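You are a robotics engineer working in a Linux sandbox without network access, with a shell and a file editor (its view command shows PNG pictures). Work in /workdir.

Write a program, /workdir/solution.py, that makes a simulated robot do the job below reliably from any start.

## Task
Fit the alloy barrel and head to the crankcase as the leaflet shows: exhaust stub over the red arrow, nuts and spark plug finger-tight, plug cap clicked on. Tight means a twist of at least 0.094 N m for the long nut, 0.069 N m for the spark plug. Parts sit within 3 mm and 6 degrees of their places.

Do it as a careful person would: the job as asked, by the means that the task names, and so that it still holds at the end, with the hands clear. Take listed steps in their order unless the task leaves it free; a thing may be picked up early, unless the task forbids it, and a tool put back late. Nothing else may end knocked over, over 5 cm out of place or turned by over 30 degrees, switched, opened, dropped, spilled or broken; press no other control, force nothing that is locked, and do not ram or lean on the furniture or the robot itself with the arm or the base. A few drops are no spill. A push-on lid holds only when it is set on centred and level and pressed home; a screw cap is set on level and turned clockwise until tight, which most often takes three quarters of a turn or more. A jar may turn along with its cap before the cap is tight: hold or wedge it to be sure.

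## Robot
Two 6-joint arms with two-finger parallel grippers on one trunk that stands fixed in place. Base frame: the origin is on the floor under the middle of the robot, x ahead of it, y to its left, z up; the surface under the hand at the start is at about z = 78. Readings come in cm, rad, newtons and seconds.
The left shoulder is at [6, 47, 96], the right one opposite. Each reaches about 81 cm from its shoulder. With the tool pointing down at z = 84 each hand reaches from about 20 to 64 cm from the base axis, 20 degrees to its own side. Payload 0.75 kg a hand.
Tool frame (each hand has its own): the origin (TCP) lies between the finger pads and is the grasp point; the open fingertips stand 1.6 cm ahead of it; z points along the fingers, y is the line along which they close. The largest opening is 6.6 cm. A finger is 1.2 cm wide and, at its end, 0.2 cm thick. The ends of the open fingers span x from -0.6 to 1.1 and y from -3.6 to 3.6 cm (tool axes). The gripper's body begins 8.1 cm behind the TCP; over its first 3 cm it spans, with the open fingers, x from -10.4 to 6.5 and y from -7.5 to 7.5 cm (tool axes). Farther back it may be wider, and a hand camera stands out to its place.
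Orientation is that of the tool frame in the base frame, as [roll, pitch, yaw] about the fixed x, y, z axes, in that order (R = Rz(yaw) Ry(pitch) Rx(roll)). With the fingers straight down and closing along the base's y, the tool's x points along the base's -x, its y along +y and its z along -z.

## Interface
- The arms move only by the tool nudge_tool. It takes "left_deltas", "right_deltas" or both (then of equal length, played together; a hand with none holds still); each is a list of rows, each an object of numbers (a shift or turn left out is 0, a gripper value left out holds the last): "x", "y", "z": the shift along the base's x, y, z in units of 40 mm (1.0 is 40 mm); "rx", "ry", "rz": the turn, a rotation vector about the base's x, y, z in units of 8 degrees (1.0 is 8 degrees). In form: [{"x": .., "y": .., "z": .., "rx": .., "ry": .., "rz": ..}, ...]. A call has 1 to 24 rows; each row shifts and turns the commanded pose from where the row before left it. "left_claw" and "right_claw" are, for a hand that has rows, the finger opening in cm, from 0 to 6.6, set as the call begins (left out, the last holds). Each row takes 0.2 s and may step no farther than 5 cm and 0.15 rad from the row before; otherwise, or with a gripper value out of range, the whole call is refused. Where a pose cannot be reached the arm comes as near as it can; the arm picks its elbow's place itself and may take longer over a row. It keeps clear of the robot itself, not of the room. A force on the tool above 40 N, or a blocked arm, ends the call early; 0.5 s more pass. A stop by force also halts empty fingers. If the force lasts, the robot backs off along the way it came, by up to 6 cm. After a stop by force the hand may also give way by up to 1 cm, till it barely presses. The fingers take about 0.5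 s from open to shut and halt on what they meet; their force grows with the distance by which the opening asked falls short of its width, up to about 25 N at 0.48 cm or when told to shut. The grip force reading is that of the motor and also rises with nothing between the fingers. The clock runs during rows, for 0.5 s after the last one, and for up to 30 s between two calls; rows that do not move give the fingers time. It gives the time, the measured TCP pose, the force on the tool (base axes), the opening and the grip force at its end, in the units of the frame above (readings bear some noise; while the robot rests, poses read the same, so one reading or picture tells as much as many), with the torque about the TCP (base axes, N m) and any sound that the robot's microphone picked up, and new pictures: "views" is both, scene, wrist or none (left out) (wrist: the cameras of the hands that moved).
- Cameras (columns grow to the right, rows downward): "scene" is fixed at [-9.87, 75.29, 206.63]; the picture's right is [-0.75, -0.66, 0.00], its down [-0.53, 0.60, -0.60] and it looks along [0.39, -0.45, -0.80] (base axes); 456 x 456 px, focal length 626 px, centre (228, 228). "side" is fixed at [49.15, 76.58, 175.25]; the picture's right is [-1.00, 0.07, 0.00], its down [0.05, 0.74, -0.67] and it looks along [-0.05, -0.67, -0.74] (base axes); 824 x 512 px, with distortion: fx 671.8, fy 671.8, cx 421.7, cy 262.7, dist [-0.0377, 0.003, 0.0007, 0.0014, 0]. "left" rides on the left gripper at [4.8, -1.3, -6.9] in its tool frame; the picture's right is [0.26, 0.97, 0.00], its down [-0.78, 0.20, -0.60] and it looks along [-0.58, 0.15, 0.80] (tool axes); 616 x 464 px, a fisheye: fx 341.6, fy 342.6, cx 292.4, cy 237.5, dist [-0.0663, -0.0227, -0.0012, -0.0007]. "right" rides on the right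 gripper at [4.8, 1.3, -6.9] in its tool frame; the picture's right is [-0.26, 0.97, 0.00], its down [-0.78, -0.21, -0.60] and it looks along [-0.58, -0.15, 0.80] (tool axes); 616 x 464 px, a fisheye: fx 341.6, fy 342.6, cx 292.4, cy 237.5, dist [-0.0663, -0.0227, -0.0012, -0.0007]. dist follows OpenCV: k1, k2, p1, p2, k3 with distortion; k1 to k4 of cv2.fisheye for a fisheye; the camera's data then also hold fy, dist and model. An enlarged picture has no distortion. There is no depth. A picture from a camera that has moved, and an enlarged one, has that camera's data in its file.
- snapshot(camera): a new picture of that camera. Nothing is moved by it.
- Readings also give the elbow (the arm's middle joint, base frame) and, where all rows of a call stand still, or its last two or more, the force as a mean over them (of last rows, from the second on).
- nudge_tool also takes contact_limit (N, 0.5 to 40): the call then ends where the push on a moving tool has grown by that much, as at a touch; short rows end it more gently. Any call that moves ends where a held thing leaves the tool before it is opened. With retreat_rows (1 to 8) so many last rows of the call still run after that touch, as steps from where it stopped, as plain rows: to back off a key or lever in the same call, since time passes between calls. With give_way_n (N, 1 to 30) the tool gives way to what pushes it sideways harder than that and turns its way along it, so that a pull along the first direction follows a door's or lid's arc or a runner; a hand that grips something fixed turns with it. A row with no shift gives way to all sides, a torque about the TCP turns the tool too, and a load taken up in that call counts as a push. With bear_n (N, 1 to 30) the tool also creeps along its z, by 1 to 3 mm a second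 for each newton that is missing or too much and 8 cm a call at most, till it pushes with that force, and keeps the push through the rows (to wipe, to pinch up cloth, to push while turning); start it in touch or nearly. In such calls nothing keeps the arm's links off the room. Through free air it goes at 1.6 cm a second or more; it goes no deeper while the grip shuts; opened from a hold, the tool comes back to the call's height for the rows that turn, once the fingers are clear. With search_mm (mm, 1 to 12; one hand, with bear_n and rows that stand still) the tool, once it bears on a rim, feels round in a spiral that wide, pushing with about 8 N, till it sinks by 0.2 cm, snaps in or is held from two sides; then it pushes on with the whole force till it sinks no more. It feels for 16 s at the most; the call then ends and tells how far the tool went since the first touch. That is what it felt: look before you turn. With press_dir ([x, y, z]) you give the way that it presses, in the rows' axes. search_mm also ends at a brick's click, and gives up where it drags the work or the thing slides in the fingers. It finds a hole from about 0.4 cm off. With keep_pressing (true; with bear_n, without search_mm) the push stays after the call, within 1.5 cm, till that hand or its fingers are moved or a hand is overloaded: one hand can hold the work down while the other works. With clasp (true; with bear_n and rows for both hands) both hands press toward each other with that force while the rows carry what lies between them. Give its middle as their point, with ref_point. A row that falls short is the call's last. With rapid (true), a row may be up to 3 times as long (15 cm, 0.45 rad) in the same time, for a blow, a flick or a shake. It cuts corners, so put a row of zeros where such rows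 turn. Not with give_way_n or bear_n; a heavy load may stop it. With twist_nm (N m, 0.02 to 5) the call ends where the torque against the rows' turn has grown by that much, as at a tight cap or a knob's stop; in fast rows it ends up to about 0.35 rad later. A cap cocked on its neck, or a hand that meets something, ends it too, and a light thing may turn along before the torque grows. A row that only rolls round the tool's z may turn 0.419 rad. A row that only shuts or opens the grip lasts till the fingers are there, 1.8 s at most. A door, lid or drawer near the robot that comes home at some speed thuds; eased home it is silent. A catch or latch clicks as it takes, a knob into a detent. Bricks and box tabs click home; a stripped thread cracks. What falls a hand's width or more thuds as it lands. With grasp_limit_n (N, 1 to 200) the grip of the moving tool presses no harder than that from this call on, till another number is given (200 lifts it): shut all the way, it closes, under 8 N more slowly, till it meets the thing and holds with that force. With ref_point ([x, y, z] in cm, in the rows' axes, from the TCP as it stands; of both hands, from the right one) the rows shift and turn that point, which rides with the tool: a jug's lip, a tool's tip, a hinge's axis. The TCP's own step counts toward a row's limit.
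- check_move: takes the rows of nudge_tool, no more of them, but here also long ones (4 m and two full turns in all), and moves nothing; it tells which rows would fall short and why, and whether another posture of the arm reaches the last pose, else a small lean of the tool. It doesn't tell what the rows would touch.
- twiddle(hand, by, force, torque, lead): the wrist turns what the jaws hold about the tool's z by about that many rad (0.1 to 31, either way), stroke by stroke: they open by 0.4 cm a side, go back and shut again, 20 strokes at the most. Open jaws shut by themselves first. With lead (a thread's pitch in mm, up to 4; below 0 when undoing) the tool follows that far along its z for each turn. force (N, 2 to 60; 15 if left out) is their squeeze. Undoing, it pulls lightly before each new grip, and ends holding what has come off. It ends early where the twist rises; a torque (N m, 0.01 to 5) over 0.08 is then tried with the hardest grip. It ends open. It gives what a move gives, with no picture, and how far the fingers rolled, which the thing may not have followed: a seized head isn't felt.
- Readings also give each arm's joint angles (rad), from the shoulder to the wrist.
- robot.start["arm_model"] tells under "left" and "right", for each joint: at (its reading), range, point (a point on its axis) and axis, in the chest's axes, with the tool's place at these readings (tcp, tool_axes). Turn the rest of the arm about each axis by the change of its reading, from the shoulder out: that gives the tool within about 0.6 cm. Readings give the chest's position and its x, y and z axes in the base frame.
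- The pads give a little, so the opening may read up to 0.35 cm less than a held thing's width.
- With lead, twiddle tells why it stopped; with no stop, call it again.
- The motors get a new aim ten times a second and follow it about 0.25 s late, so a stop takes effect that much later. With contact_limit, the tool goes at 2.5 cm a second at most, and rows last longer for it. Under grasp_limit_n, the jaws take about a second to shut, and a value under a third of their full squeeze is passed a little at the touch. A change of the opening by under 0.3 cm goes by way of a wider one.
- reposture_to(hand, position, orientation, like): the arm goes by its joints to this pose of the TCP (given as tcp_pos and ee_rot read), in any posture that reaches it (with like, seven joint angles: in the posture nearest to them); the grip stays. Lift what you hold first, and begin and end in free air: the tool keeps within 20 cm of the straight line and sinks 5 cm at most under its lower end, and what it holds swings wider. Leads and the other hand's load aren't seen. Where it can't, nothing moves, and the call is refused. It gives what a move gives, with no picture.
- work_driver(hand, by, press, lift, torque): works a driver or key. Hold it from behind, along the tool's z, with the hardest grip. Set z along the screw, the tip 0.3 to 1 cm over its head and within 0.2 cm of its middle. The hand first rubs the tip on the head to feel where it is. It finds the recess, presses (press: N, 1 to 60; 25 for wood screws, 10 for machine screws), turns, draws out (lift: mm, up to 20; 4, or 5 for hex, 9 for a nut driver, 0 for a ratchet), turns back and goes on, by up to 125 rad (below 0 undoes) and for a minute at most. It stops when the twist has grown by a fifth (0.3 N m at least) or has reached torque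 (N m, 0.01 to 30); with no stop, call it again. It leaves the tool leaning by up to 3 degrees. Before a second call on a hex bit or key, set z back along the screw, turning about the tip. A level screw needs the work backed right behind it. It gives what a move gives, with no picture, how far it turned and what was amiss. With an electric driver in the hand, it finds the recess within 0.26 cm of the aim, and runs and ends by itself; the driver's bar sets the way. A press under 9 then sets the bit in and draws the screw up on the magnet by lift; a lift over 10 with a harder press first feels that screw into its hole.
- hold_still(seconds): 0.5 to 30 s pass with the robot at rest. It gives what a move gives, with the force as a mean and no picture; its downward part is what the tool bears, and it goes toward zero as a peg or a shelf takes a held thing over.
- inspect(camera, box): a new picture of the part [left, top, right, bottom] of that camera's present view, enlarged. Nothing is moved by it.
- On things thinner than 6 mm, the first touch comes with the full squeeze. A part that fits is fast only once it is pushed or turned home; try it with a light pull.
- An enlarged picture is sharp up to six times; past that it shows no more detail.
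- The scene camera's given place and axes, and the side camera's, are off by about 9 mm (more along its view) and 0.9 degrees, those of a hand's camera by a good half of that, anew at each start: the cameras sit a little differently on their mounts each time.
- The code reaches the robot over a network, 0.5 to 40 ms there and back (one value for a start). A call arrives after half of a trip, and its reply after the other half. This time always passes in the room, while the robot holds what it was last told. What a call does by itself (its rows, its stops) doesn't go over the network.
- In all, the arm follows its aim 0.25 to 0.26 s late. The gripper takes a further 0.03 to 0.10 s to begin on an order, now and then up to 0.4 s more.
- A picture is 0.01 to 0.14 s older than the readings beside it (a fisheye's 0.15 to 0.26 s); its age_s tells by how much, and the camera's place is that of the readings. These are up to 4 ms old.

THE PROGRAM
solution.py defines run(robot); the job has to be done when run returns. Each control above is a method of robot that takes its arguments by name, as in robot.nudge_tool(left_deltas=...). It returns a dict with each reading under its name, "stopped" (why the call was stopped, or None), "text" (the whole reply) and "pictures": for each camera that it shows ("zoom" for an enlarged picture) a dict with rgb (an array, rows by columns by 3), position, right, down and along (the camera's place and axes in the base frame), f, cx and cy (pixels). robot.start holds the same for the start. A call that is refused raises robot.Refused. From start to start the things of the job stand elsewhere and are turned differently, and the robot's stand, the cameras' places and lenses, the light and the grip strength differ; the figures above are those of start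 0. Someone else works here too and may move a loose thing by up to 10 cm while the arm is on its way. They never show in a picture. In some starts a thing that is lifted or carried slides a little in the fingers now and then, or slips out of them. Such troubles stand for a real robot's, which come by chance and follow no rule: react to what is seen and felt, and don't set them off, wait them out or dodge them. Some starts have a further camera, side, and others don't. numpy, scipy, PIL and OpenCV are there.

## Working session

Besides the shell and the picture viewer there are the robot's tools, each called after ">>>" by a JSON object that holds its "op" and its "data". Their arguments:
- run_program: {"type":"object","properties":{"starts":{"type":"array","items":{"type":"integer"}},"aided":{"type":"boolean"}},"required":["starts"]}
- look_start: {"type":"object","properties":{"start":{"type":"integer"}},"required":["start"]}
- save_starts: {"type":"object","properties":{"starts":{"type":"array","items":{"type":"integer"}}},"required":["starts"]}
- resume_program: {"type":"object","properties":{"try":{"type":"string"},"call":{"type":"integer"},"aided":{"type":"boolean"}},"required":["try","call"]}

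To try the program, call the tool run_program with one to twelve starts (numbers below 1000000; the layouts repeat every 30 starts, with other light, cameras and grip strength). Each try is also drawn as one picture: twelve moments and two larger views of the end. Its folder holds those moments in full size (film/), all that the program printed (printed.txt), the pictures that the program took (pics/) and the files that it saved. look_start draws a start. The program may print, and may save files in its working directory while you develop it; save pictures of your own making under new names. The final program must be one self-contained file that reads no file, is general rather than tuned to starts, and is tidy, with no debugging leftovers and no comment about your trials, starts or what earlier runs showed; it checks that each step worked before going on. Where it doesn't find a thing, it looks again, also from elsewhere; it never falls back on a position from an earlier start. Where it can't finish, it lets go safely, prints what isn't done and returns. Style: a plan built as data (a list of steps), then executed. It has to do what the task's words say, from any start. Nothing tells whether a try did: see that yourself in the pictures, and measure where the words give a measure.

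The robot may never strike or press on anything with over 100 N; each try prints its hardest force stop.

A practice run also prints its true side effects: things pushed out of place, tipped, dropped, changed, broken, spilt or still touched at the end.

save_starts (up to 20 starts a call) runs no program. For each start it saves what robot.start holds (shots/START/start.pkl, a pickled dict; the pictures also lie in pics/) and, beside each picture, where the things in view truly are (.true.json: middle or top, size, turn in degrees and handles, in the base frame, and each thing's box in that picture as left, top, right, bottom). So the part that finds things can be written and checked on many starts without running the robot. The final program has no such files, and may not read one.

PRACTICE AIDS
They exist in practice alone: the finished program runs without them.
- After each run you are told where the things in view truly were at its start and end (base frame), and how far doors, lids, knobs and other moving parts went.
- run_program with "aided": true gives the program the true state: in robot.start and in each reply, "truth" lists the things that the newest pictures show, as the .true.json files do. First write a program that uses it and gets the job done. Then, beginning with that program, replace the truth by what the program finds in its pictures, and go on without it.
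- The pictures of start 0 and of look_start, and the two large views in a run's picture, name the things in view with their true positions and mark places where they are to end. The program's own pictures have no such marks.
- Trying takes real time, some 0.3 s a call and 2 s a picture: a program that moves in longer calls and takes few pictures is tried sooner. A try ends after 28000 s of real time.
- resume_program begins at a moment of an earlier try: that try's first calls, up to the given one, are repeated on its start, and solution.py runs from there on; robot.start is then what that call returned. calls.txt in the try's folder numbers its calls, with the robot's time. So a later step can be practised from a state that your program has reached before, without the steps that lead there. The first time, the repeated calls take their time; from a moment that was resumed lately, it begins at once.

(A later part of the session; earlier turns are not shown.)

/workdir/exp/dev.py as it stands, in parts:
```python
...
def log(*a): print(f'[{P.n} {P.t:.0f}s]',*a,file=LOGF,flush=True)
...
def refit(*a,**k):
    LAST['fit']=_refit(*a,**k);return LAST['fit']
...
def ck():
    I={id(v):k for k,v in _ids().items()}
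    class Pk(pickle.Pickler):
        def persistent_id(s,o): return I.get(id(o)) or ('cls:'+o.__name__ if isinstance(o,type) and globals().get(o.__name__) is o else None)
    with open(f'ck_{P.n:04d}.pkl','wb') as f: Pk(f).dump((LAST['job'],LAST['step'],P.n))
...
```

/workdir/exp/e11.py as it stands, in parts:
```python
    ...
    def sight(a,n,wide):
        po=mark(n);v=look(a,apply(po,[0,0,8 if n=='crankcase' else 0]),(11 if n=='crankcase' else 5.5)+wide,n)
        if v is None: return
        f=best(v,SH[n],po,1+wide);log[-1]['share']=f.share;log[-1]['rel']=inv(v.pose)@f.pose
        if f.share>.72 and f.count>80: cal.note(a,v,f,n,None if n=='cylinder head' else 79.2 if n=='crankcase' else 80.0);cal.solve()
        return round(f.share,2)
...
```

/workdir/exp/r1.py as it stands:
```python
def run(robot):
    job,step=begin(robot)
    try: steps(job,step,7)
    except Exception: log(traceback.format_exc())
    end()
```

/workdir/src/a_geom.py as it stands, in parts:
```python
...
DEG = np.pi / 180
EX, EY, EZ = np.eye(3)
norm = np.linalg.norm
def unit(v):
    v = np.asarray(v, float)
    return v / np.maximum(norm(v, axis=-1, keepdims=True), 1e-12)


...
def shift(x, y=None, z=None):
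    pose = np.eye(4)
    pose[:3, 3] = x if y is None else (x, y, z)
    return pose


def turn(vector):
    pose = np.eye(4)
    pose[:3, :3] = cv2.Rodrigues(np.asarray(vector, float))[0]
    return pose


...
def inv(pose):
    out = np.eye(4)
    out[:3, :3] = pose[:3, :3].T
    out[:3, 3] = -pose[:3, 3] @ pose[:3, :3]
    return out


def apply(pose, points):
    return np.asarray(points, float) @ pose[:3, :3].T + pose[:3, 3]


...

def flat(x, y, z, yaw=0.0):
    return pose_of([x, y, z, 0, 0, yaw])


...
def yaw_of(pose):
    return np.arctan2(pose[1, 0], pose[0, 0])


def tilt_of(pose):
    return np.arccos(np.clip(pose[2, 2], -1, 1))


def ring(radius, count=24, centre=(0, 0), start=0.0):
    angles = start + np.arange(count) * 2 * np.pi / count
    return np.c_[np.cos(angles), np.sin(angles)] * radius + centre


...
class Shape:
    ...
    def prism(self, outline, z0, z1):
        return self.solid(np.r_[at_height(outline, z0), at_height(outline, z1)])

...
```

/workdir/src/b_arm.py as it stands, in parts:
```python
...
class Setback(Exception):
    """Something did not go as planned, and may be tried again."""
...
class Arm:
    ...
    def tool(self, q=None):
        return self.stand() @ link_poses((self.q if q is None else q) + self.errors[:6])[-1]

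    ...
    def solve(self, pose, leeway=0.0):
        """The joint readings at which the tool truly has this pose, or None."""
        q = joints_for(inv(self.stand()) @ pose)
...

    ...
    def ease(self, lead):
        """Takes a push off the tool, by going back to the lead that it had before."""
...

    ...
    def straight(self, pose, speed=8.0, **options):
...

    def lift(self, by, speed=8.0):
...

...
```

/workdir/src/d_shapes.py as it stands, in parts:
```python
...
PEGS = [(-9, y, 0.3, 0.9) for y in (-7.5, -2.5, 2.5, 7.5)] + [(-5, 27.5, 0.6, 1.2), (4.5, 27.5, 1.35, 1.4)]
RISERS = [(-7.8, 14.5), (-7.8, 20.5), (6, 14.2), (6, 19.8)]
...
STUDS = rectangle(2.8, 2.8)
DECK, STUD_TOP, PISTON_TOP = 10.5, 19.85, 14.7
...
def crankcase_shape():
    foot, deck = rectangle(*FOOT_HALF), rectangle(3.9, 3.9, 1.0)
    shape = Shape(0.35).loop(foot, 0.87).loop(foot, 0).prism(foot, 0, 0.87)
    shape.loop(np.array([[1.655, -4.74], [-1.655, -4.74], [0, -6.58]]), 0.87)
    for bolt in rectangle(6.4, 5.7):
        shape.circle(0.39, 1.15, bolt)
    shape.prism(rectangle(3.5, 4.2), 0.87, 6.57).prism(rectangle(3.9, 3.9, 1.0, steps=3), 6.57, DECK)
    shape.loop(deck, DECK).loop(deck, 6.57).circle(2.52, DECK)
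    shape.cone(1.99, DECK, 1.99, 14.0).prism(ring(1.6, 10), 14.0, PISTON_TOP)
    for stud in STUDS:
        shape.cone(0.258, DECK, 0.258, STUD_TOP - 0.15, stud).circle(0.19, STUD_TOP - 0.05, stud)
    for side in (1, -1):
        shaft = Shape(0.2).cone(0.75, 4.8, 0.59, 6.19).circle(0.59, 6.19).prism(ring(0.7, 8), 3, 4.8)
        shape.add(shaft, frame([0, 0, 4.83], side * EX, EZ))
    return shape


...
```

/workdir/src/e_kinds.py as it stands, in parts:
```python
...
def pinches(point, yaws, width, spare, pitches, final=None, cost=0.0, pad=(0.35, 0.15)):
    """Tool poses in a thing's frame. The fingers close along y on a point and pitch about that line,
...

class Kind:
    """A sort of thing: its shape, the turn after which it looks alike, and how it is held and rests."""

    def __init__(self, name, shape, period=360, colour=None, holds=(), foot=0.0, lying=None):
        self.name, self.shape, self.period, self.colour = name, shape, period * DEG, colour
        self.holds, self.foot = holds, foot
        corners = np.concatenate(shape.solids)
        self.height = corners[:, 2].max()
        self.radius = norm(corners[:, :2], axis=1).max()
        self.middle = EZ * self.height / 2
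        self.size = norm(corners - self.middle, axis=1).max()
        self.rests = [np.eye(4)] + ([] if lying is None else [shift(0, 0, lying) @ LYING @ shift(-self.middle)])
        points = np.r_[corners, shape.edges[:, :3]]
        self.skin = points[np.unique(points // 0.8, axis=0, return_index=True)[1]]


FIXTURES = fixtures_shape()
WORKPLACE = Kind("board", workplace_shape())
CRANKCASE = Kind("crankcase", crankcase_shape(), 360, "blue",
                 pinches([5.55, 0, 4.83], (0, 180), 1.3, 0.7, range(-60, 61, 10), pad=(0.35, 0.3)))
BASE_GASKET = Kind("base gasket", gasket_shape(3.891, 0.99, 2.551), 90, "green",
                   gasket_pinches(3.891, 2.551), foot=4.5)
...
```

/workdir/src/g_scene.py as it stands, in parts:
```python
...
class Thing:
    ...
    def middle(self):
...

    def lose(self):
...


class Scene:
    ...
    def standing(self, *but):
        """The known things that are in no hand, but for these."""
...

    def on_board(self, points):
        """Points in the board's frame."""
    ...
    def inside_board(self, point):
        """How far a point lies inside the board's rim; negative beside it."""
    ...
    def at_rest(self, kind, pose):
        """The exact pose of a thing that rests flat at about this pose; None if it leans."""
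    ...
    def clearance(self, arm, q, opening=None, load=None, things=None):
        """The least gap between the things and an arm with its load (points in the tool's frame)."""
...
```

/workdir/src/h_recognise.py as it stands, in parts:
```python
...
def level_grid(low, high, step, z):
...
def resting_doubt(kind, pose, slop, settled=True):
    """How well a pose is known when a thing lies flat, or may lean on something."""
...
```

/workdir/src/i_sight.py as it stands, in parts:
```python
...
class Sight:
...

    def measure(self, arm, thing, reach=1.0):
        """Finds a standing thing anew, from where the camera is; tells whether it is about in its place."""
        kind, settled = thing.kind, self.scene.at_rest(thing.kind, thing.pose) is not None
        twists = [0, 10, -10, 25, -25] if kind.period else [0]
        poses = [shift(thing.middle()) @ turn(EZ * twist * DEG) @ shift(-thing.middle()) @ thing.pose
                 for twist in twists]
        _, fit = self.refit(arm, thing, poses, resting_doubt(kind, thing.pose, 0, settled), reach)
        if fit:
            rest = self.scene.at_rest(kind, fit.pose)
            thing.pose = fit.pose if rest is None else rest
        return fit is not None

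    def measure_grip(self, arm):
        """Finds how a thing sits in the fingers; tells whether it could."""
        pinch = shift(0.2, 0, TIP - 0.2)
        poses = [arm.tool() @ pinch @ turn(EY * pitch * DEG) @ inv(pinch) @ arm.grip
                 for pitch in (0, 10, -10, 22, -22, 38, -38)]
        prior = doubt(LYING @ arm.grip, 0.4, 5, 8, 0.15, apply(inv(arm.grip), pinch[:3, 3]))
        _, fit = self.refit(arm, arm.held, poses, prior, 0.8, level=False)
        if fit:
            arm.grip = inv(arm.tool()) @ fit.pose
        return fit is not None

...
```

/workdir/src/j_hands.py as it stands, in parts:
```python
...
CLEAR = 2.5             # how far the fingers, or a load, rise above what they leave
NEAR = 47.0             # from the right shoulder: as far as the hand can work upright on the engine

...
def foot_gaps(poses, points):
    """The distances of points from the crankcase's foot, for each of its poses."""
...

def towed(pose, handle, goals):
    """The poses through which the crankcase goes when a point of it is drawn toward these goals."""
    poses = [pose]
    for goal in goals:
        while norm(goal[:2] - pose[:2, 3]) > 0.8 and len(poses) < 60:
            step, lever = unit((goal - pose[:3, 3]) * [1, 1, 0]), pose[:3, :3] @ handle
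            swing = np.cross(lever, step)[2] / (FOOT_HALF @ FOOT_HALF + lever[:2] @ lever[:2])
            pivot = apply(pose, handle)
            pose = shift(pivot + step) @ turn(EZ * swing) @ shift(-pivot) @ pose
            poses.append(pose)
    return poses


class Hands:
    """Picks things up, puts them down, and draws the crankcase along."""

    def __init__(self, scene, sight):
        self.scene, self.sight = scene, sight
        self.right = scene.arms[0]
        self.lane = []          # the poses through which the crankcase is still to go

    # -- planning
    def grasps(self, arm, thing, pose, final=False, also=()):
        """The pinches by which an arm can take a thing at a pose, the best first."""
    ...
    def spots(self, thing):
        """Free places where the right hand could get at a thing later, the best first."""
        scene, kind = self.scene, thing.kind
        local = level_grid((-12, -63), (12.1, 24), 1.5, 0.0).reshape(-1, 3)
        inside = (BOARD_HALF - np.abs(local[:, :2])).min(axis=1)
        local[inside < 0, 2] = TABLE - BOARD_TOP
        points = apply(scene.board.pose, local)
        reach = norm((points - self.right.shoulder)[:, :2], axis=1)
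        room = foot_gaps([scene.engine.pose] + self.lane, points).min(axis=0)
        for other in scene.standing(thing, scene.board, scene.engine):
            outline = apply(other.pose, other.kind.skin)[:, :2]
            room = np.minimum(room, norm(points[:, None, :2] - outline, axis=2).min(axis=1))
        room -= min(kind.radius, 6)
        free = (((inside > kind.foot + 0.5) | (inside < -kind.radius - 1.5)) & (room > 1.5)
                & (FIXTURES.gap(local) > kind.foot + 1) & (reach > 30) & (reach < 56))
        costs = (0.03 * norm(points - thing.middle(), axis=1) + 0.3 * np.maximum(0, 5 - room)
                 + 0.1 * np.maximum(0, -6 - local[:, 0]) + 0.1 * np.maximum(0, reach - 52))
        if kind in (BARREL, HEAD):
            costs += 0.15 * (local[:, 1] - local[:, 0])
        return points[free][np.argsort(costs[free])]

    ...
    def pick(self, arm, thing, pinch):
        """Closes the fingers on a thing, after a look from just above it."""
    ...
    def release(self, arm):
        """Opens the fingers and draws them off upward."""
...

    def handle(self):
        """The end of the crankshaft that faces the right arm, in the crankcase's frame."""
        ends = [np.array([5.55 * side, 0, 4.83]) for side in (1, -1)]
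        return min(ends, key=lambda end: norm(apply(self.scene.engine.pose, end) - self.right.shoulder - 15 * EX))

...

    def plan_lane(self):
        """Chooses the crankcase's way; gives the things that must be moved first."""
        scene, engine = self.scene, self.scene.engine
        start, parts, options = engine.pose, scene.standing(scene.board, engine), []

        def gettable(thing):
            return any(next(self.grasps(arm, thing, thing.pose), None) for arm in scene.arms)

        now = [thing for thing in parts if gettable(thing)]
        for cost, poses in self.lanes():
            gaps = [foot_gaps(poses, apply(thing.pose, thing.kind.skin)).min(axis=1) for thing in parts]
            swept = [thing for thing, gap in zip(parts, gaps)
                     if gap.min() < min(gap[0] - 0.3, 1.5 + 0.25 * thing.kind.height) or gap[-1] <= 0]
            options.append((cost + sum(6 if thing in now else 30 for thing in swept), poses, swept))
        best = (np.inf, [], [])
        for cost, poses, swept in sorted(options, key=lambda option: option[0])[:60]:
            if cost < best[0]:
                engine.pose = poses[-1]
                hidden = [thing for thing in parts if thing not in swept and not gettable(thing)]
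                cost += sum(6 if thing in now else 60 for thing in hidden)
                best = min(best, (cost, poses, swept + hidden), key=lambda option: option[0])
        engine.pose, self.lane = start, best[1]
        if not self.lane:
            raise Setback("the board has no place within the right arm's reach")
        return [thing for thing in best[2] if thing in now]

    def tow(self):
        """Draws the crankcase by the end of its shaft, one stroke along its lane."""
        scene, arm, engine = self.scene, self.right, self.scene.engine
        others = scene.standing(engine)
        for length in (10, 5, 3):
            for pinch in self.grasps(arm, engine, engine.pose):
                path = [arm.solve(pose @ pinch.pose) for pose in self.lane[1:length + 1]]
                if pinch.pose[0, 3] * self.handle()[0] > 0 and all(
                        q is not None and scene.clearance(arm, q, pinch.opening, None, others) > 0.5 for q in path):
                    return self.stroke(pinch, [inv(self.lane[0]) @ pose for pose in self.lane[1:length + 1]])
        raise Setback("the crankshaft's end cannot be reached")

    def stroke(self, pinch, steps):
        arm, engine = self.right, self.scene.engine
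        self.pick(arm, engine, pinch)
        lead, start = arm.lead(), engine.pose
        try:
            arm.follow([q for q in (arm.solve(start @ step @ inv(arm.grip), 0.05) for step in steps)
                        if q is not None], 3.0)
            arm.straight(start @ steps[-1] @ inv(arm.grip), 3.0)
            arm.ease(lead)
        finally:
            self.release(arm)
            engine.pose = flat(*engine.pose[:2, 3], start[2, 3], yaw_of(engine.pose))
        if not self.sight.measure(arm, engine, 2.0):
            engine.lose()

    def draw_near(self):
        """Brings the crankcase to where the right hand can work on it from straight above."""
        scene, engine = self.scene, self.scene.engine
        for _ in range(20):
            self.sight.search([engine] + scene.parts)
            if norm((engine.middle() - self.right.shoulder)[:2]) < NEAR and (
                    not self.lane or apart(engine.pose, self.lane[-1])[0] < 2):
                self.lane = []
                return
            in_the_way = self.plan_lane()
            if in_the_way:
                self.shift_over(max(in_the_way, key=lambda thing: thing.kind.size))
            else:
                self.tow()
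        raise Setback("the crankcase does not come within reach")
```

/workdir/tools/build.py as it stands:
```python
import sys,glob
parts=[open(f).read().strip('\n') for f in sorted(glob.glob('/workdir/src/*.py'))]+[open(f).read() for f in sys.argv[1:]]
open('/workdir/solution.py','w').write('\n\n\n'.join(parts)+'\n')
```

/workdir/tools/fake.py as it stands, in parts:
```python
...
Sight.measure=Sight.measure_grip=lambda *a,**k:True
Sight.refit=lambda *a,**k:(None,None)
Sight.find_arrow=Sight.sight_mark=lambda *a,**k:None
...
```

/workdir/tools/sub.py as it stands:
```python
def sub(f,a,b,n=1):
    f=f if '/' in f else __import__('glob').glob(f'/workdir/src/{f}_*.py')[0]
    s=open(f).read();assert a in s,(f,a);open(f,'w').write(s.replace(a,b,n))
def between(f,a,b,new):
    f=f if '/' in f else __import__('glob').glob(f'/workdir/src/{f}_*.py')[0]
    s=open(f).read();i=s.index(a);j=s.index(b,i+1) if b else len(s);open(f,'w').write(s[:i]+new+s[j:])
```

>>> {"op": "resume_program", "data": {"try": "016_start152", "call": 174, "aided": true}}

```text
start 152: the program ran to its end; ended at 366 s after 118 calls; force stops 0; side effects: none; picture: runs/021_start152/film.png
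truly, at the start (base frame, cm): crankcase middle [56.3, -11.2, 89.1], turned 93.0 degrees; base gasket middle [36.2, 11.5, 80.1], turned -84.0 degrees; alloy barrel middle [56.7, -27.3, 83.2], turned 92.0 degrees; copper head gasket middle [50.0, 11.0, 80.0], turned -98.0 degrees; cylinder head middle [32.3, -22.7, 80.7], turned 158.0 degrees; long nut middle [54.5, 27.9, 79.5], turned 27.0 degrees; long nut middle [28.7, -0.5, 79.5], turned 78.0 degrees; long nut middle [50.1, 19.5, 80.7], turned 16.0 degrees; long nut middle [44.7, -8.9, 80.7], turned -1.0 degrees; spark plug middle [40.2, 27.6, 81.2], turned 57.0 degrees; plug cap middle [33.5, 27.8, 80.5], turned -50.0 degrees; engine parts board middle [44.0, -6.0, 79.3], turned -90.0 degrees; engine leaflet middle [68.4, 21.8, 91.3], turned -89.0 degrees
truly, at the end (base frame, cm): crankcase middle [40.7, -19.5, 89.2], turned -145.0 degrees; base gasket middle [35.9, 11.2, 80.1], turned -84.0 degrees; alloy barrel middle [50.6, -68.3, 82.0], turned 140.0 degrees; copper head gasket middle [49.7, 10.7, 80.0], turned -98.0 degrees; cylinder head middle [28.2, -24.9, 80.1], turned 128.0 degrees; long nut middle [54.5, 27.9, 79.5], turned 27.0 degrees; long nut middle [28.7, -0.5, 79.5], turned 78.0 degrees; long nut middle [49.8, 19.2, 80.7], turned 16.0 degrees; long nut middle [40.1, -28.9, 80.7], turned 65.0 degrees; spark plug middle [40.2, 27.6, 81.2], turned 57.0 degrees; plug cap middle [33.5, 27.8, 80.5], turned -50.0 degrees; engine parts board middle [43.7, -6.3, 79.3], turned -90.0 degrees
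truly, parts that move: vice jaw slides from 0 (shut) to 80 (open) mm: 0 at the start, 0 to 0 on the way, 0 at the end; vice screw bar turns from 0 (shut) to 200 (open) degrees: 0 at the start, 0 to 0 on the way, 0 at the end
```

```bash
cd /workdir && cat $(ls -d runs/* | tail -1)/log.txt | cut -c1-200
```

```text
[174 249s] resumed right [ 0.14  0.31  0.41 -0.12 -0.18 -0.42]
[174 249s] resumed left [-2.19 -6.52  5.21  2.38 -0.87 -1.91]
[174 249s] [ 2.8   3.47 12.17]
[174 249s]  PICK right crankcase [ 56.68 -11.37  88.98] y93.5 t1.7 lean 44 final False
[179 259s]    refit r crankcase m0.91 n400  d [ 0.04 -0.04  0.07] [0.  0.2 0.1] [ 56.72 -11.42  89.05] y93.6 t2.0 | true [56.3, -11.2, 89.1] y93.0 t2 z[78.8, 99.3] 
[181 261s]    settle True 1 [ 0.01  0.04 -0.21] [-0.2  0.1  0.2]
[188 270s]    sink left -0.12 moved [-0.28 -0.15 -9.07] [ 0.8 -0.5 -0.2] F [-0.6  0.4  2.8]
[189 272s]    closed 0.51 of 0.55
[190 273s] up [-0.08 -0.03  0.02] [ 4.1  4.2 -8.7]
[193 275s]    pull [-1.47 -0.03  0.06] [-0.5  0.5  0.6] F [10.9 12.8 -6.2] [0.14, 0.05, 0.11] w 0.51 29.9 | true [55.2, -10.8, 89.1] y102.0 t2 z[78.8, 99.4]
[196 277s]    pull [-2.65 -0.32  0.09] [-0.4  0.3  1.1] F [17.3 19.7 -9. ] [-0.1, -0.03, -0.03] w 0.51 29.9 | true [54.2, -10.9, 89.2] y105.0 t0 z[79.2, 99.3]
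[199 279s]    pull [-4.4  -0.68  0.11] [-0.6  0.6  1.5] F [ 9.5 14.3 -7.9] [-0.08, 0.01, -0.02] w 0.51 30.1 | true [52.8, -10.6, 89.2] y115.0 t0 z[79.2, 99.3]
[202 281s]    pull [-5.75 -1.11  0.1 ] [-0.6  0.8  1.7] F [ 8.3 15.3 -8. ] [-0.02, 0.02, -0.05] w 0.51 29.5 | true [51.6, -10.6, 89.2] y123.0 t0 z[79.2, 99.3]
[205 283s]    pull [-7.01 -1.75  0.11] [-0.5  0.9  1.6] F [ 7.7 14.9 -7.9] [0.03, 0.01, -0.03] w 0.51 30.8 | true [50.4, -10.7, 89.2] y131.0 t0 z[79.2, 99.3]
[208 285s]    pull [-8.08 -2.44  0.1 ] [-0.6  0.9  1.5] F [  9.8  17.  -11. ] [-0.13, 0.05, -0.16] w 0.51 30.3 | true [49.4, -10.9, 89.2] y137.0 t0 z[79.2, 99.3]
[209 287s]  RELEASE crankcase [ 48.67 -13.67  89.11] y95.4 t2.6 w 0.51 F [ 0.  -0.3  0.1]
[214 292s]    refit r crankcase m0.93 n463  d [ 0.38 -0.17  0.16] [0.1 0.1 0.4] [ 49.78 -11.07  89.21] y137.4 t0.1 | true [49.4, -10.9, 89.2] y137.0 t0 z[79.2, 99.3] 
[214 292s] True
[214 292s] [ 3.47  2.8  12.17]
[214 292s]  PICK right crankcase [ 49.78 -11.07  89.05] y137.4 t0.0 lean 46 final False
[217 296s]    refit r crankcase m0.90 n346  d [-0.05  0.02  0.17] [ 0.   0.3 -0.1] [ 49.73 -11.06  89.22] y137.3 t0.3 | true [49.4, -10.9, 89.2] y137.0 t0 z[79.2, 99.3] 
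[220 298s]    settle True 2 [ 0.06 -0.03 -0.16] [-0.3  0.3  0.1]
[227 307s]    sink left 0.01 moved [-0.23 -0.19 -8.98] [ 1.2 -0.6 -0.2] F [0.1 0.9 2.4]
[228 309s]    closed 0.55 of 0.55
[229 310s] up [-0.01 -0.    0.02] [-1.  -7.  -8.8]
[232 312s]    pull [-0.83 -0.54 -0.01] [-0.4  0.3  1.5] F [11.1 16.4 -3.7] [-0.18, 0.09, -0.04] w 0.52 29.7 | true [48.4, -11.1, 89.2] y143.0 t0 z[79.2, 99.3]
[235 314s]    pull [-1.88 -1.47  0.02] [-0.2  0.4  1.9] F [ 9.5 17.5 -3.6] [-0.26, 0.11, -0.01] w 0.52 30.6 | true [47.2, -11.5, 89.2] y151.0 t0 z[79.2, 99.3]
[238 316s]    pull [-2.72 -2.45  0.  ] [-0.2  0.6  2.4] F [ 7.7 17.1 -4.9] [-0.12, 0.2, -0.05] w 0.52 30.3 | true [46.2, -12.1, 89.2] y157.0 t0 z[79.2, 99.3]
[241 318s]    pull [-3.48 -3.52  0.02] [-0.1  0.5  2.7] F [ 6.8 16.  -4.1] [-0.2, 0.11, -0.01] w 0.52 30.0 | true [45.3, -12.7, 89.2] y164.0 t0 z[79.2, 99.3]
[244 320s]    pull [-4.13 -4.71  0.01] [0.  0.6 2.7] F [ 6.4 18.2 -6.2] [-0.15, 0.12, -0.08] w 0.52 30.1 | true [44.4, -13.5, 89.2] y171.0 t0 z[79.2, 99.3]
[247 322s]    pull [-4.74 -6.12  0.02] [0.1 0.6 2.7] F [ 6.3 18.  -5.5] [-0.17, 0.14, -0.14] w 0.52 30.0 | true [43.4, -14.5, 89.2] y178.0 t0 z[79.2, 99.3]
[248 324s]  RELEASE crankcase [ 44.94 -16.86  89.04] y140.5 t0.3 w 0.52 F [1.  0.3 1.8]
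[253 329s]    refit r crankcase m0.95 n345  d [ 0.3  -0.1   0.15] [0.1 0.2 0.4] [ 43.7 -14.6  89.2] y178.4 t0.2 | true [43.4, -14.5, 89.2] y178.0 t0 z[79.2, 99.3] 
[253 329s] True
[253 329s] [ 3.14 -3.38 12.17]
[253 329s]  PICK right crankcase [ 43.7  -14.6   89.05] y178.4 t0.0 lean 46 final False
[256 332s]    refit r crankcase m0.89 n354  d [0.01 0.04 0.14] [0.2 0.3 0. ] [ 43.71 -14.56  89.19] y178.4 t0.4 | true [43.4, -14.5, 89.2] y178.0 t0 z[79.2, 99.3] 
[259 335s]    settle True 2 [ 0.04  0.03 -0.07] [ 0.3 -0.1  0.1]
[266 344s]    sink left 0.02 moved [-0.19 -0.28 -9.05] [ 1.  -0.4  0.2] F [-0.3 -0.1  1.7]
[267 345s]    closed 0.51 of 0.55
[268 347s] up [-0.1  -0.33  0.28] [ -3.9  -9.7 -18.6]
[271 349s]    pull [-0.39 -0.93  0.49] [-0.2  0.5  0.5] F [13.6 20.3 -8.1] [-0.03, 0.07, -0.08] w 0.52 30.4 | true [43.0, -15.2, 89.5] y-179.0 t3 z[79.2, 99.9]
[274 351s]    pull [-1.26 -2.28  0.59] [-0.6  0.9  0.2] F [ 5.6 13.2 -6.5] [-0.01, -0.09, -0.09] w 0.52 29.8 | true [42.4, -16.2, 89.6] y-172.0 t3 z[79.2, 100.1]
[277 353s]    pull [-1.86 -3.25  0.55] [-0.5  1.3  1. ] F [ 4.3 15.5 -7.4] [-0.07, -0.01, -0.08] w 0.52 30.7 | true [42.0, -16.8, 89.6] y-167.0 t3 z[79.2, 100.0]
[280 355s]    pull [-2.46 -4.36  0.5 ] [-0.4  1.6  1.6] F [ 3.  15.4 -8. ] [-0.08, 0.04, 0.0] w 0.52 29.7 | true [41.6, -17.6, 89.6] y-161.0 t3 z[79.2, 99.9]
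[283 357s]    pull [-3.02 -5.77  0.48] [-0.5  1.9  1.7] F [  1.7  14.5 -10.4] [-0.08, -0.02, -0.05] w 0.51 30.0 | true [41.2, -18.6, 89.5] y-154.0 t3 z[79.2, 99.9]
[286 360s]    pull [-3.53 -7.22  0.24] [-0.9  2.6  1.4] F [ -1.5  11.3 -11.7] [-0.09, -0.05, -0.04] w 0.51 30.3 | true [40.8, -19.5, 89.4] y-146.0 t1 z[79.2, 99.5]
[287 361s]  RELEASE crankcase [ 39.94 -21.76  89.01] y179.5 t2.6 w 0.51 F [-1.7 -2.7 -1.5]
[292 366s]    refit r crankcase m0.91 n346  d [ 0.25 -0.1   0.15] [ 0.2  0.4 -0.4] [ 40.95 -19.6   89.2 ] y-145.4 t0.4 | true [40.7, -19.5, 89.2] y-145.0 t0 z[79.2, 99.3] 
[292 366s] True
[292 366s] cpu 3
```

```bash
cd /workdir
PYTHONPATH=tools python3 - <<'E'
from sub import *
sub('d','.prism(ring(0.7, 8), 3, 4.8)','.prism(ring(1.6, 8), 3, 4.6)')
between('e','CRANKCASE = Kind(','BASE_GASKET = ','''CRANKCASE = Kind("crankcase", crankcase_shape(), 360, "blue", stud_pinches())
''')
sub('e','''class Kind:''','''def stud_pinches():
    """By the root of a stud, from outside."""
    return [pinch._replace(pose=turn(EZ * quarter * np.pi / 2) @ shift(*STUDS[0], 0) @ pinch.pose, cost=0)
            for quarter in range(4)
            for pinch in pinches([0, 0, DECK + 1.8], range(-15, 106, 15), 0.55, 0.7, (-30, -38, -46, -54), pad=(0.35, 1.0))]


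class Kind:''')
between('j','def towed(','class Hands:','''def towed(pose, stud, goals):
    """The poses, a centimetre apart, through which the crankcase goes when drawn toward these goals."""
    poses = [pose]
    for goal in goals:
        while norm(goal[:2] - pose[:2, 3]) > 0.8 and len(poses) < 60:
            step, pivot = unit((goal - pose[:3, 3]) * [1, 1, 0]), apply(pose, stud)
            pose = shift(step) @ spun(pose, SWING * np.cross(pivot - pose[:3, 3], step)[2], pivot)
            poses.append(pose)
    return poses


''')
sub('j','''NEAR = 47.0 ''','''SWING = 0.025           # rad that the crankcase turns per cm drawn, for each cm of lever
NEAR = 47.0 ''')
sub('a','def flat(','''def spun(pose, angle, point):
    """A pose after a turn about the upright through a point."""
    return shift(point) @ turn(EZ * angle) @ shift(-point) @ pose


def flat(''')
between('j','    def handle(self):','    def plan_lane(','''    def leading_stud(self, goal):
        """The stud, in the crankcase's frame, that best faces both a goal and the right arm."""
        back = inv(self.scene.engine.pose)
        heading = unit(apply(back, [goal, self.right.shoulder])[:, :2]).sum(axis=0)
        return np.r_[STUDS[np.argmax(STUDS @ heading)], DECK]

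    def lanes(self):
        """Ways that bring the crankcase near the right arm, past the board's pegs, with their costs."""
        scene, start = self.scene, self.scene.engine.pose
        fixtures = apply(scene.board.pose, np.concatenate(FIXTURES.solids[:len(PEGS + RISERS)]))
        here = scene.on_board(start[:3, 3])
        for local in level_grid((-6, -24), (6.1, 0), 1.5, 0.0).reshape(-1, 3):
            goal = apply(scene.board.pose, local)
            if not 36 < norm((goal - self.right.shoulder)[:2]) < NEAR - 0.5:
                continue
            for bend in (0, 0.6):
                goals = [apply(scene.board.pose, here + bend * (local - here) * [0.3, 1, 0]), goal]
                poses = towed(start, self.leading_stud(np.mean(goals, axis=0)), goals)
                gaps = foot_gaps(poses, fixtures)
                tight = np.maximum(0, np.minimum(gaps[0], 2.5) - gaps.min(axis=0)).max()
                yield len(poses) + 20 * tight + 4 * max(0, 9.5 - scene.inside_board(goal)), poses

''')
between('j','    def tow(self):','    def draw_near(','''    def tow(self):
        """Draws the crankcase by a stud, one stroke along its lane."""
        scene, arm, engine = self.scene, self.right, self.scene.engine
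        for length in (9, 5, 3):
            poses = self.lane[:length + 1]
            stud = self.leading_stud(poses[-1][:3, 3])
            track = np.array([apply(pose, stud) - apply(poses[0], stud) for pose in poses[1:]])
            for pinch in self.grasps(arm, engine, engine.pose):
                path = [arm.solve(shift(way) @ engine.pose @ pinch.pose) for way in track]
                if norm(pinch.pose[:2, 3] - stud[:2]) < 2 and all(
                        q is not None and scene.clearance(arm, q, things=scene.standing(engine)) > 0.5 for q in path):
                    return self.stroke(pinch, stud, track, yaw_of(poses[-1] @ inv(poses[0])))
        raise Setback("no stud of the crankcase can be reached")

    def stroke(self, pinch, stud, track, swing):
        """Draws a stud along a track, bearing some of the weight, and more where the foot catches."""
        arm, engine = self.right, self.scene.engine
        self.pick(arm, engine, pinch)
        lead, start = arm.lead(), arm.tool()
        try:
            arm.lift(0.8, 3.0)
            for way in track:
                gone = (arm.tool() - start)[:3, 3]
                up = -0.3 if gone[2] > 0.3 else 0.3 * (norm(arm.force[:2]) > 21 and arm.force[2] > -13)
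                arm.straight(shift(*(way - gone)[:2], up) @ arm.tool(), 3.0)
            arm.ease(lead)
        finally:
            self.release(arm)
            pivot = apply(engine.pose, stud)
            level = flat(*pivot, yaw_of(engine.pose) + swing) @ shift(-stud)
            poses = [spun(level, angle * DEG, pivot) for angle in sorted(range(-42, 43, 7), key=abs)]
            if not self.sight.relocate(arm, engine, poses, False, 1.5):
                engine.lose()

''')
sub('j','(reach < 56))','(reach < 63))')
between('i','    def measure(self','    def measure_grip','''    def relocate(self, arm, thing, poses, settled, reach):
        """Finds a standing thing anew near one of some poses; tells whether it could."""
        _, fit = self.refit(arm, thing, poses, resting_doubt(thing.kind, poses[0], 0, settled), reach)
        if fit:
            rest = self.scene.at_rest(thing.kind, fit.pose)
            thing.pose = fit.pose if rest is None else rest
        return fit is not None

    def measure(self, arm, thing, reach=1.0):
        """Tells whether a thing is still about in its place, and notes where exactly."""
        twists = [0, 10, -10, 25, -25] if thing.kind.period or tilt_of(thing.pose) > 0.3 else [0]
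        return self.relocate(arm, thing, [spun(thing.pose, twist * DEG, thing.middle()) for twist in twists],
                             self.scene.at_rest(thing.kind, thing.pose) is not None, reach)

''')
E
cat > /tmp/t.py <<'E'
exec(open('/workdir/tools/env.py').read())
for p in CRANKCASE.holds[32:40]: print(p.pose[:3,3],p.pose[:3,2])
E
python3 /tmp/t.py
```

```text
[ 2.8   2.8  12.99] [ 0.35  0.35 -0.87]
[ 2.73  2.73 12.99] [ 0.44  0.44 -0.79]
[ 2.67  2.67 12.97] [ 0.51  0.51 -0.69]
[ 2.6   2.6  12.94] [ 0.57  0.57 -0.59]
[ 2.8   2.8  12.99] [-0.35 -0.35 -0.87]
[ 2.87  2.87 12.99] [-0.44 -0.44 -0.79]
[ 2.93  2.93 12.97] [-0.51 -0.51 -0.69]
[ 3.    3.   12.94] [-0.57 -0.57 -0.59]
```

```bash
cd /workdir && PYTHONPATH=tools python3 - <<'E'
from sub import *
between('e','def stud_pinches','class Kind','''def stud_pinches():
    """By the root of a stud, from outside."""
    around = pinches([0, 0, DECK + 1.8], range(0, 180, 15), 0.55, 0.7, (30, -30, 38, -38, 46, -46, 54, -54),
                     pad=(0.35, 1.0))
    return [pinch._replace(pose=shift(*stud, 0) @ pinch.pose, cost=unit(pinch.pose[:2, 2]) @ unit(stud))
            for stud in STUDS for pinch in around if unit(pinch.pose[:2, 2]) @ unit(stud) < -0.4]


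''')
sub('tools/fake.py','Sight.refit=lambda','Sight.relocate=lambda s,arm,th,poses,*a:setattr(th,"pose",flat(*poses[0][:2,3],79.2,yaw_of(poses[0]))) or True\nSight.refit=lambda')
E
export OMP_NUM_THREADS=1 OPENBLAS_NUM_THREADS=1; (timeout 560 python3 tools/fake.py $(seq 0 2 29) > /tmp/a.txt 2>&1 &) ; timeout 560 python3 tools/fake.py $(seq 1 2 29) > /tmp/b.txt 2>&1; sleep 5; sort -n /tmp/a.txt /tmp/b.txt | cut -c1-420
```

```text
0 FAIL screw on a long nut: neither hand can get at the long nut cpu 34 calls 184 t 286 R:barrel(59,-28)L0>(60,-74) R:head(42,-37)L0>(57,-56) R:crankc(59,-11)L30>(58,-20) R:crankc(57,-19)L30>(55,-28) R:crankc(55,-28)L30>(49,-33) R:gasket(46,6)L20! R:barrel(60,-74)L0! L:gasket(60,6)L30>(51,-6) R:gasket(51,-6)L0! R:head(57,-56)L0! R:nut(38,-14)L0!
1 FAIL screw on a long nut: the long nut will not sit well in the fingers cpu 11 calls 303 t 464 R:barrel(55,-21)L0>(55,-64) R:head(40,-30)L0>(52,-46) R:nut(40,-20)L0>(43,-35) R:crankc(56,-4)L30>(55,-13) R:crankc(54,-13)L30>(47,-19) R:crankc(48,-19)L30>(45,-21) L:gasket(41,16)L10>(48,-3) R:gasket(48,-2)L0! R:barrel(55,-64)L0! L:gasket(55,16)L10>(47,-1) R:gasket(48,-1)L0! R:head(52,-46)L0! R:nut(43,-36)L15>(43,-37) R:
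2 ok cpu 13 calls 302 t 490 R:barrel(56,-27)L0>(50,-69) R:nut(45,-9)L15>(39,-9) R:crankc(56,-11)L28>(56,-20) R:crankc(55,-19)L30>(47,-24) R:crankc(48,-25)L30>(47,-25) R:gasket(36,12)L20! R:barrel(50,-69)L0! L:gasket(50,11)L0>(43,2) R:gasket(42,2)L0! R:head(32,-23)L0! R:nut(40,-9)L0! R:nut(29,-0)L0! L:nut(50,20)L15>(38,-6) R:nut(38,-6)L0! L:nut(54,28)L15>(38,-6) R:nut(38,-6)L0! L:plug(40,28)L15>(38,-6) R:plug(38,-6)L0
3 FAIL fit the head gasket: the right arm finds no free way cpu 12 calls 185 t 284 R:barrel(60,-19)L10>(55,-59) R:head(39,-24)L0>(52,-41) R:nut(56,-6)L30>(55,-30) R:crankc(54,4)L38>(53,-5) R:crankc(52,-4)L30>(51,-13) R:crankc(50,-13)L30>(43,-18) R:crankc(45,-19)L30>(43,-20) L:gasket(41,22)L0>(46,-0) R:gasket(46,-0)L0! R:barrel(55,-59)L0! L:gasket(55,21)L0>(46,-1) R:gasket(46,-0)L0
4 ok cpu 17 calls 359 t 599 R:barrel(58,-20)L0>(55,-59) R:head(42,-16)L0>(52,-41) R:nut(43,-7)L0>(43,-34) R:crankc(56,0)L38>(55,-9) R:crankc(54,-8)L30>(48,-14) R:crankc(49,-15)L30>(43,-19) L:gasket(41,22)L0>(46,-1) R:gasket(46,-0)L0! R:barrel(55,-59)L0! L:gasket(55,21)L0>(46,-1) R:gasket(46,-0)L0! R:head(52,-41)L0! R:nut(43,-34)L15>(43,-35) R:nut(43,-35)L0! L:nut(32,13)L15>(41,-7) R:nut(42,-6)L0! L:nut(47,35)L15>(41,
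5 FAIL screw on a long nut: the right arm finds no free way cpu 14 calls 188 t 301 R:barrel(61,-31)L11>(50,-74) R:head(36,-29)L0>(47,-56) R:nut(39,-13)L15>(36,-33) R:nut(40,-6)L15>(38,-2) R:crankc(49,-11)L30>(50,-20) R:crankc(48,-19)L30>(47,-26) R:gasket(36,6)L10! R:barrel(50,-74)L0! R:gasket(50,6)L30>(43,-10) R:gasket(42,-10)L0! R:head(47,-56)L0! R:nut(38,-40)L0! R:nut(36,-34)L15
6 FAIL fit the base gasket: neither hand can get at the base gasket cpu 6 calls 91 t 131 R:barrel(58,-26)L0>(54,-60) R:head(38,-17)L0>(51,-42) R:crankc(59,-7)L29>(56,-15) R:crankc(56,-14)L30>(47,-17) R:crankc(48,-18)L30>(43,-19)
7 FAIL screw on a long nut: neither hand can get at the long nut cpu 45 calls 218 t 339 R:barrel(60,-30)L10>(50,-69) R:head(37,-21)L0>(47,-51) R:nut(56,-18)L0>(56,-41) R:crankc(49,-6)L30>(50,-15) R:crankc(48,-14)L30>(49,-23) R:crankc(48,-23)L30>(47,-29) R:gasket(36,12)L20! R:barrel(50,-69)L0! L:gasket(50,11)L10>(41,-6) R:gasket(41,-6)L0! R:head(47,-51)L0! R:nut(29,-13)L0! R:nut(28,-7)L0! R:nut(56,-40)L0!
8 FAIL screw on a long nut: the right arm finds no free way cpu 10 calls 210 t 324 R:barrel(60,-23)L0>(55,-59) R:head(39,-18)L0>(52,-41) R:nut(41,-7)L0>(43,-33) R:crankc(54,4)L38>(53,-5) R:crankc(52,-4)L30>(51,-13) R:crankc(50,-13)L30>(43,-18) R:crankc(45,-19)L30>(43,-20) L:gasket(41,22)L0>(46,-1) R:gasket(46,-0)L0! R:barrel(55,-59)L0! L:gasket(55,21)L0>(46,-1) R:gasket(46,-0)L0! R:head(52,-41)L0! R:nut(43,-34)L0
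9 FAIL fit the barrel: neither hand can get at the alloy barrel cpu 8 calls 122 t 178 R:head(39,-23)L0>(52,-41) R:crankc(52,3)L30>(52,-6) R:crankc(50,-4)L30>(50,-13) R:crankc(48,-13)L30>(43,-19) R:crankc(44,-20)L30>(44,-20) L:gasket(41,22)L0>(46,-0) R:gasket(46,-0)L0!
10 ok cpu 12 calls 296 t 481 R:barrel(61,-28)L0>(55,-74) R:head(42,-39)L0>(52,-56) R:crankc(54,-11)L30>(54,-20) R:crankc(52,-19)L30>(51,-28) R:crankc(51,-28)L30>(48,-28) R:gasket(41,6)L20! R:barrel(55,-74)L0! R:gasket(55,6)L40>(48,-8) R:gasket(48,-8)L0! R:head(52,-56)L0! R:nut(33,-31)L0! R:nut(37,-5)L0! R:nut(64,-10)L30>(45,-12) R:nut(44,-12)L0! L:nut(38,23)L45>(43,-11) R:nut(43,-11)L0! L:plug(54,20)L15>(43,-2) R:plu
11 ok cpu 12 calls 285 t 458 R:barrel(57,-28)L0>(48,-71) R:nut(37,-7)L15>(52,-37) R:nut(45,-28)L0>(47,-43) R:crankc(49,-8)L30>(49,-17) R:crankc(47,-16)L30>(47,-24) R:gasket(36,10)L20! R:barrel(48,-71)L0! L:gasket(50,9)L0>(41,-4) R:gasket(41,-4)L0! R:head(36,-37)L0! R:nut(47,-43)L0! R:nut(52,-37)L0! R:nut(27,-3)L0! L:nut(32,20)L15>(38,-6) R:nut(38,-6)L0! L:plug(54,30)L15>(38,-6) R:plug(38,-6)L0! L:cap(38,29)L15>(38,-6
12 ok cpu 11 calls 284 t 453 R:barrel(61,-34)L0>(55,-74) R:head(44,-37)L0>(52,-56) R:nut(45,-17)L15>(43,-46) R:crankc(54,-11)L30>(54,-20) R:crankc(52,-19)L30>(51,-28) R:crankc(51,-28)L30>(48,-28) R:gasket(41,6)L20! R:barrel(55,-74)L0! R:gasket(55,6)L40>(48,-8) R:gasket(48,-8)L0! R:head(52,-56)L0! R:nut(43,-46)L0! R:nut(34,-13)L0! R:nut(32,-5)L0! R:nut(38,-7)L0! L:plug(49,23)L15>(43,-5) R:plug(43,-5)L0! L:cap(40,17)L1
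13 FAIL fit the head gasket: the right arm finds no free way cpu 10 calls 172 t 263 R:barrel(59,-16)L20>(55,-59) R:head(41,-25)L0>(52,-41) R:crankc(54,4)L38>(53,-5) R:crankc(52,-4)L30>(51,-13) R:crankc(50,-13)L30>(43,-18) R:crankc(45,-19)L30>(43,-20) L:gasket(41,22)L0>(46,-0) R:gasket(46,-0)L0! R:barrel(55,-59)L0! L:gasket(55,21)L0>(46,-0) R:gasket(46,-0)L0
14 ok cpu 13 calls 321 t 525 R:barrel(62,-27)L0>(55,-64) R:head(44,-28)L0>(52,-46) R:crankc(62,-6)L38>(56,-13) R:crankc(55,-12)L30>(50,-19) R:crankc(50,-18)L30>(45,-22) L:gasket(41,16)L10>(47,-3) R:gasket(48,-2)L0! R:barrel(55,-64)L0! L:gasket(55,16)L10>(47,-1) R:gasket(48,-1)L0! R:head(52,-46)L0! R:nut(33,-6)L0! L:nut(33,18)L15>(43,-6) R:nut(43,-6)L0! R:nut(55,6)L45>(43,-7) R:nut(43,-7)L0! L:nut(37,25)L15>(46,-4) R:
15 FAIL screw on a long nut: neither hand can get at the long nut cpu 10 calls 239 t 383 R:barrel(62,-39)L0>(60,-74) R:head(44,-40)L0>(57,-56) R:nut(61,-22)L15>(51,-46) R:crankc(57,-10)L30>(57,-19) R:crankc(56,-19)L30>(54,-28) R:crankc(54,-28)L30>(49,-31) R:gasket(46,6)L20! R:barrel(60,-74)L0! L:gasket(60,6)L30>(51,-6) R:gasket(51,-6)L0! R:head(57,-56)L0! R:nut(51,-46)L0! R:nut(39,3)L15>(48,-17) R:nut(48,-17)L0! R:nu
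16 ok cpu 17 calls 336 t 548 R:barrel(56,-26)L0>(55,-62) R:head(41,-19)L0>(52,-44) R:plug(42,4)L15>(56,-33) R:nut(43,-10)L0>(44,-35) R:nut(55,-8)L15>(50,-33) R:crankc(54,1)L30>(53,-8) R:crankc(52,-7)L30>(51,-16) R:crankc(50,-15)L30>(43,-20) L:gasket(41,19)L0>(47,-0) R:gasket(47,-0)L0! R:barrel(55,-62)L0! L:gasket(55,18)L10>(47,-2) R:gasket(47,-2)L0! R:head(52,-44)L0! R:nut(44,-35)L0! R:nut(50,-33)L0! R:nut(36,-1)L0! 
17 FAIL screw on a long nut: the right arm finds no free way cpu 11 calls 165 t 267 R:barrel(53,-25)L0>(50,-69) R:nut(40,-3)L15>(55,-33) R:crankc(49,-6)L30>(49,-15) R:crankc(48,-14)L30>(46,-22) R:gasket(36,12)L20! R:barrel(50,-69)L0! L:gasket(50,11)L0>(43,-3) R:gasket(42,-3)L0! R:head(34,-33)L0! R:nut(28,-20)L0! R:nut(54,-33)L0
18 FAIL screw on a long nut: the right arm finds no free way cpu 14 calls 215 t 342 R:barrel(51,-22)L0>(50,-69) R:head(34,-22)L0>(47,-51) R:nut(39,-6)L15>(53,-34) R:crankc(49,-6)L30>(49,-15) R:crankc(48,-14)L30>(48,-23) R:crankc(47,-23)L30>(46,-24) R:gasket(36,12)L20! R:barrel(50,-69)L0! L:gasket(50,11)L0>(42,-3) R:gasket(42,-3)L0! R:head(47,-51)L0! R:nut(30,-14)L14>(38,-12) R:nut(38,-12)L0! R:nut(53,-34)L15>(55,-35)
19 FAIL screw on a long nut: the right arm finds no free way cpu 54 calls 215 t 336 R:barrel(58,-30)L0>(55,-64) R:head(38,-22)L0>(52,-46) R:nut(58,-11)L15>(57,-35) R:crankc(54,-1)L30>(54,-10) R:crankc(52,-9)L30>(52,-18) R:crankc(51,-18)L30>(45,-23) L:gasket(41,16)L0>(46,-1) R:gasket(46,-1)L0! R:barrel(55,-64)L0! L:gasket(55,16)L10>(46,-1) R:gasket(46,-1)L0! R:head(52,-46)L0! R:nut(35,-6)L0! R:nut(56,-36)L0
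20 FAIL screw on a long nut: the right arm finds no free way cpu 15 calls 235 t 371 R:barrel(61,-29)L0>(55,-64) R:head(42,-21)L0>(52,-46) R:plug(44,3)L30>(56,-36) R:nut(44,-11)L0>(43,-38) R:nut(64,-15)L30>(51,-36) R:crankc(54,-1)L30>(54,-10) R:crankc(52,-9)L30>(52,-18) R:crankc(51,-18)L30>(45,-23) L:gasket(41,16)L0>(46,-1) R:gasket(46,-1)L0! R:barrel(55,-64)L0! L:gasket(55,16)L10>(46,-1) R:gasket(46,-1)L0! R:head(52,
21 FAIL screw on a long nut: the right arm finds no free way cpu 14 calls 235 t 361 R:barrel(61,-15)L20>(55,-59) R:head(40,-24)L0>(52,-41) R:nut(41,-16)L0>(43,-33) R:nut(52,-21)L0>(55,-31) R:crankc(54,4)L38>(53,-5) R:crankc(52,-4)L30>(51,-13) R:crankc(50,-13)L30>(43,-18) R:crankc(45,-19)L30>(43,-20) L:gasket(41,22)L0>(46,-1) R:gasket(46,-0)L0! R:barrel(55,-59)L0! L:gasket(55,21)L0>(46,-0) R:gasket(46,-0)L0! R:head(52
22 FAIL click the plug cap on: the right arm finds no free way cpu 8 calls 231 t 381 R:crankc(48,-16)L30>(45,-22) R:gasket(36,6)L10! R:barrel(59,-34)L21>(50,-74) R:barrel(50,-74)L0! R:gasket(50,6)L30>(41,-7) R:gasket(41,-6)L0! R:head(36,-38)L0! R:nut(30,-6)L0! R:nut(28,4)L0! R:nut(59,-23)L45>(55,-33) R:nut(54,-34)L0! R:nut(48,-5)L15>(41,-8) R:nut(41,-8)L0! L:plug(53,25)L15>(38,-6) R:plug(38,-6)L0! L:cap(45,23)L15>(38
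23 FAIL screw on a long nut: the right arm finds no free way cpu 14 calls 238 t 374 R:barrel(60,-24)L0>(55,-59) R:head(42,-16)L0>(52,-41) R:nut(40,-25)L0>(43,-33) L:nut(42,7)L15>(38,-6) R:crankc(54,4)L38>(53,-5) R:nut(38,-6)L0>(57,-30) R:crankc(52,-4)L30>(51,-13) R:crankc(50,-13)L30>(43,-18) R:crankc(45,-19)L30>(43,-20) L:gasket(41,22)L0>(46,-0) R:gasket(46,-0)L0! R:barrel(55,-59)L0! L:gasket(55,21)L0>(46,-1) R:gaske
24 ok cpu 11 calls 266 t 431 R:barrel(57,-39)L0>(50,-79) R:head(38,-34)L0>(47,-61) R:crankc(60,-21)L25>(52,-25) R:crankc(53,-27)L30>(47,-29) R:gasket(36,2)L0! R:barrel(50,-79)L0! R:gasket(50,1)L20! R:head(47,-61)L0! R:nut(32,-17)L0! R:nut(48,-42)L15>(49,-43) R:nut(48,-43)L0! R:nut(28,7)L0! L:nut(44,11)L15>(38,-5) R:nut(38,-6)L0! L:plug(51,20)L15>(39,-7) R:plug(40,-7)L0! L:cap(52,11)L15>(40,-7) R:cap(40,-7)L0!
25 FAIL screw on a long nut: neither hand can get at the long nut cpu 9 calls 218 t 348 R:barrel(62,-36)L0>(60,-74) R:head(43,-29)L0>(57,-56) R:nut(56,-21)L15>(51,-46) R:crankc(59,-11)L30>(58,-20) R:crankc(57,-19)L30>(55,-28) R:crankc(55,-28)L30>(49,-33) R:gasket(46,6)L20! R:barrel(60,-74)L0! L:gasket(60,6)L40>(53,-8) R:gasket(52,-8)L0! R:head(57,-56)L0! R:nut(51,-46)L15>(51,-47) R:nut(51,-47)L0! R:nut(42,-4)L0!
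26 FAIL screw on a long nut: the right arm finds no free way cpu 13 calls 219 t 341 R:barrel(56,-26)L0>(56,-60) R:head(38,-26)L0>(52,-42) R:nut(43,-14)L0>(43,-35) R:crankc(64,-3)L48>(57,-9) R:crankc(59,-10)L30>(52,-16) R:crankc(52,-16)L30>(45,-21) L:gasket(41,20)L10>(46,-3) R:gasket(46,-3)L0! R:barrel(56,-60)L0! L:gasket(54,20)L10>(46,-2) R:gasket(46,-2)L0! R:head(52,-42)L0! R:nut(43,-35)L15>(43,-36) R:nut(43,-36)L0!
27 FAIL draw the crankcase within reach: the board has no place within the right arm's reach cpu 0 calls 2 t 4 
28 FAIL screw on a long nut: the right arm finds no free way cpu 12 calls 215 t 345 R:barrel(58,-36)L0>(55,-79) R:head(42,-43)L0>(52,-61) R:nut(42,-24)L0>(43,-50) R:crankc(54,-16)L30>(54,-25) R:crankc(52,-24)L30>(51,-33) R:crankc(51,-33)L30>(51,-34) R:gasket(41,2)L0! R:barrel(55,-79)L0! R:gasket(55,1)L30>(49,-14) R:gasket(49,-14)L0! R:head(52,-61)L0! R:nut(43,-50)L0! R:nut(38,-11)L0! R:nut(64,-23)L30>(49,-19) R:nut(4
29 FAIL fit the head gasket: the right arm finds no free way cpu 8 calls 116 t 183 R:barrel(55,-28)L0>(50,-69) R:crankc(49,-6)L30>(49,-15) R:crankc(48,-14)L30>(46,-22) R:gasket(36,12)L20! R:barrel(50,-69)L0! L:gasket(50,11)L0>(42,-3) R:gasket(42,-3)L0
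```

```bash
cd /workdir && python3 tools/build.py exp/dev.py exp/r1.py; cat > tools/log.sh <<'E'
#!/bin/bash
# last run's log, compact
d=${1:-$(ls -d /workdir/runs/* | tail -1)}
sed -E 's/ +/ /g; s/\[ /[/g; s/ \]/]/g; s/-0\.( |\])/0\1/g; s/, /,/g' $d/log.txt | cut -c1-${W:-230}
E
chmod +x tools/log.sh
```

```text
(no output)
```

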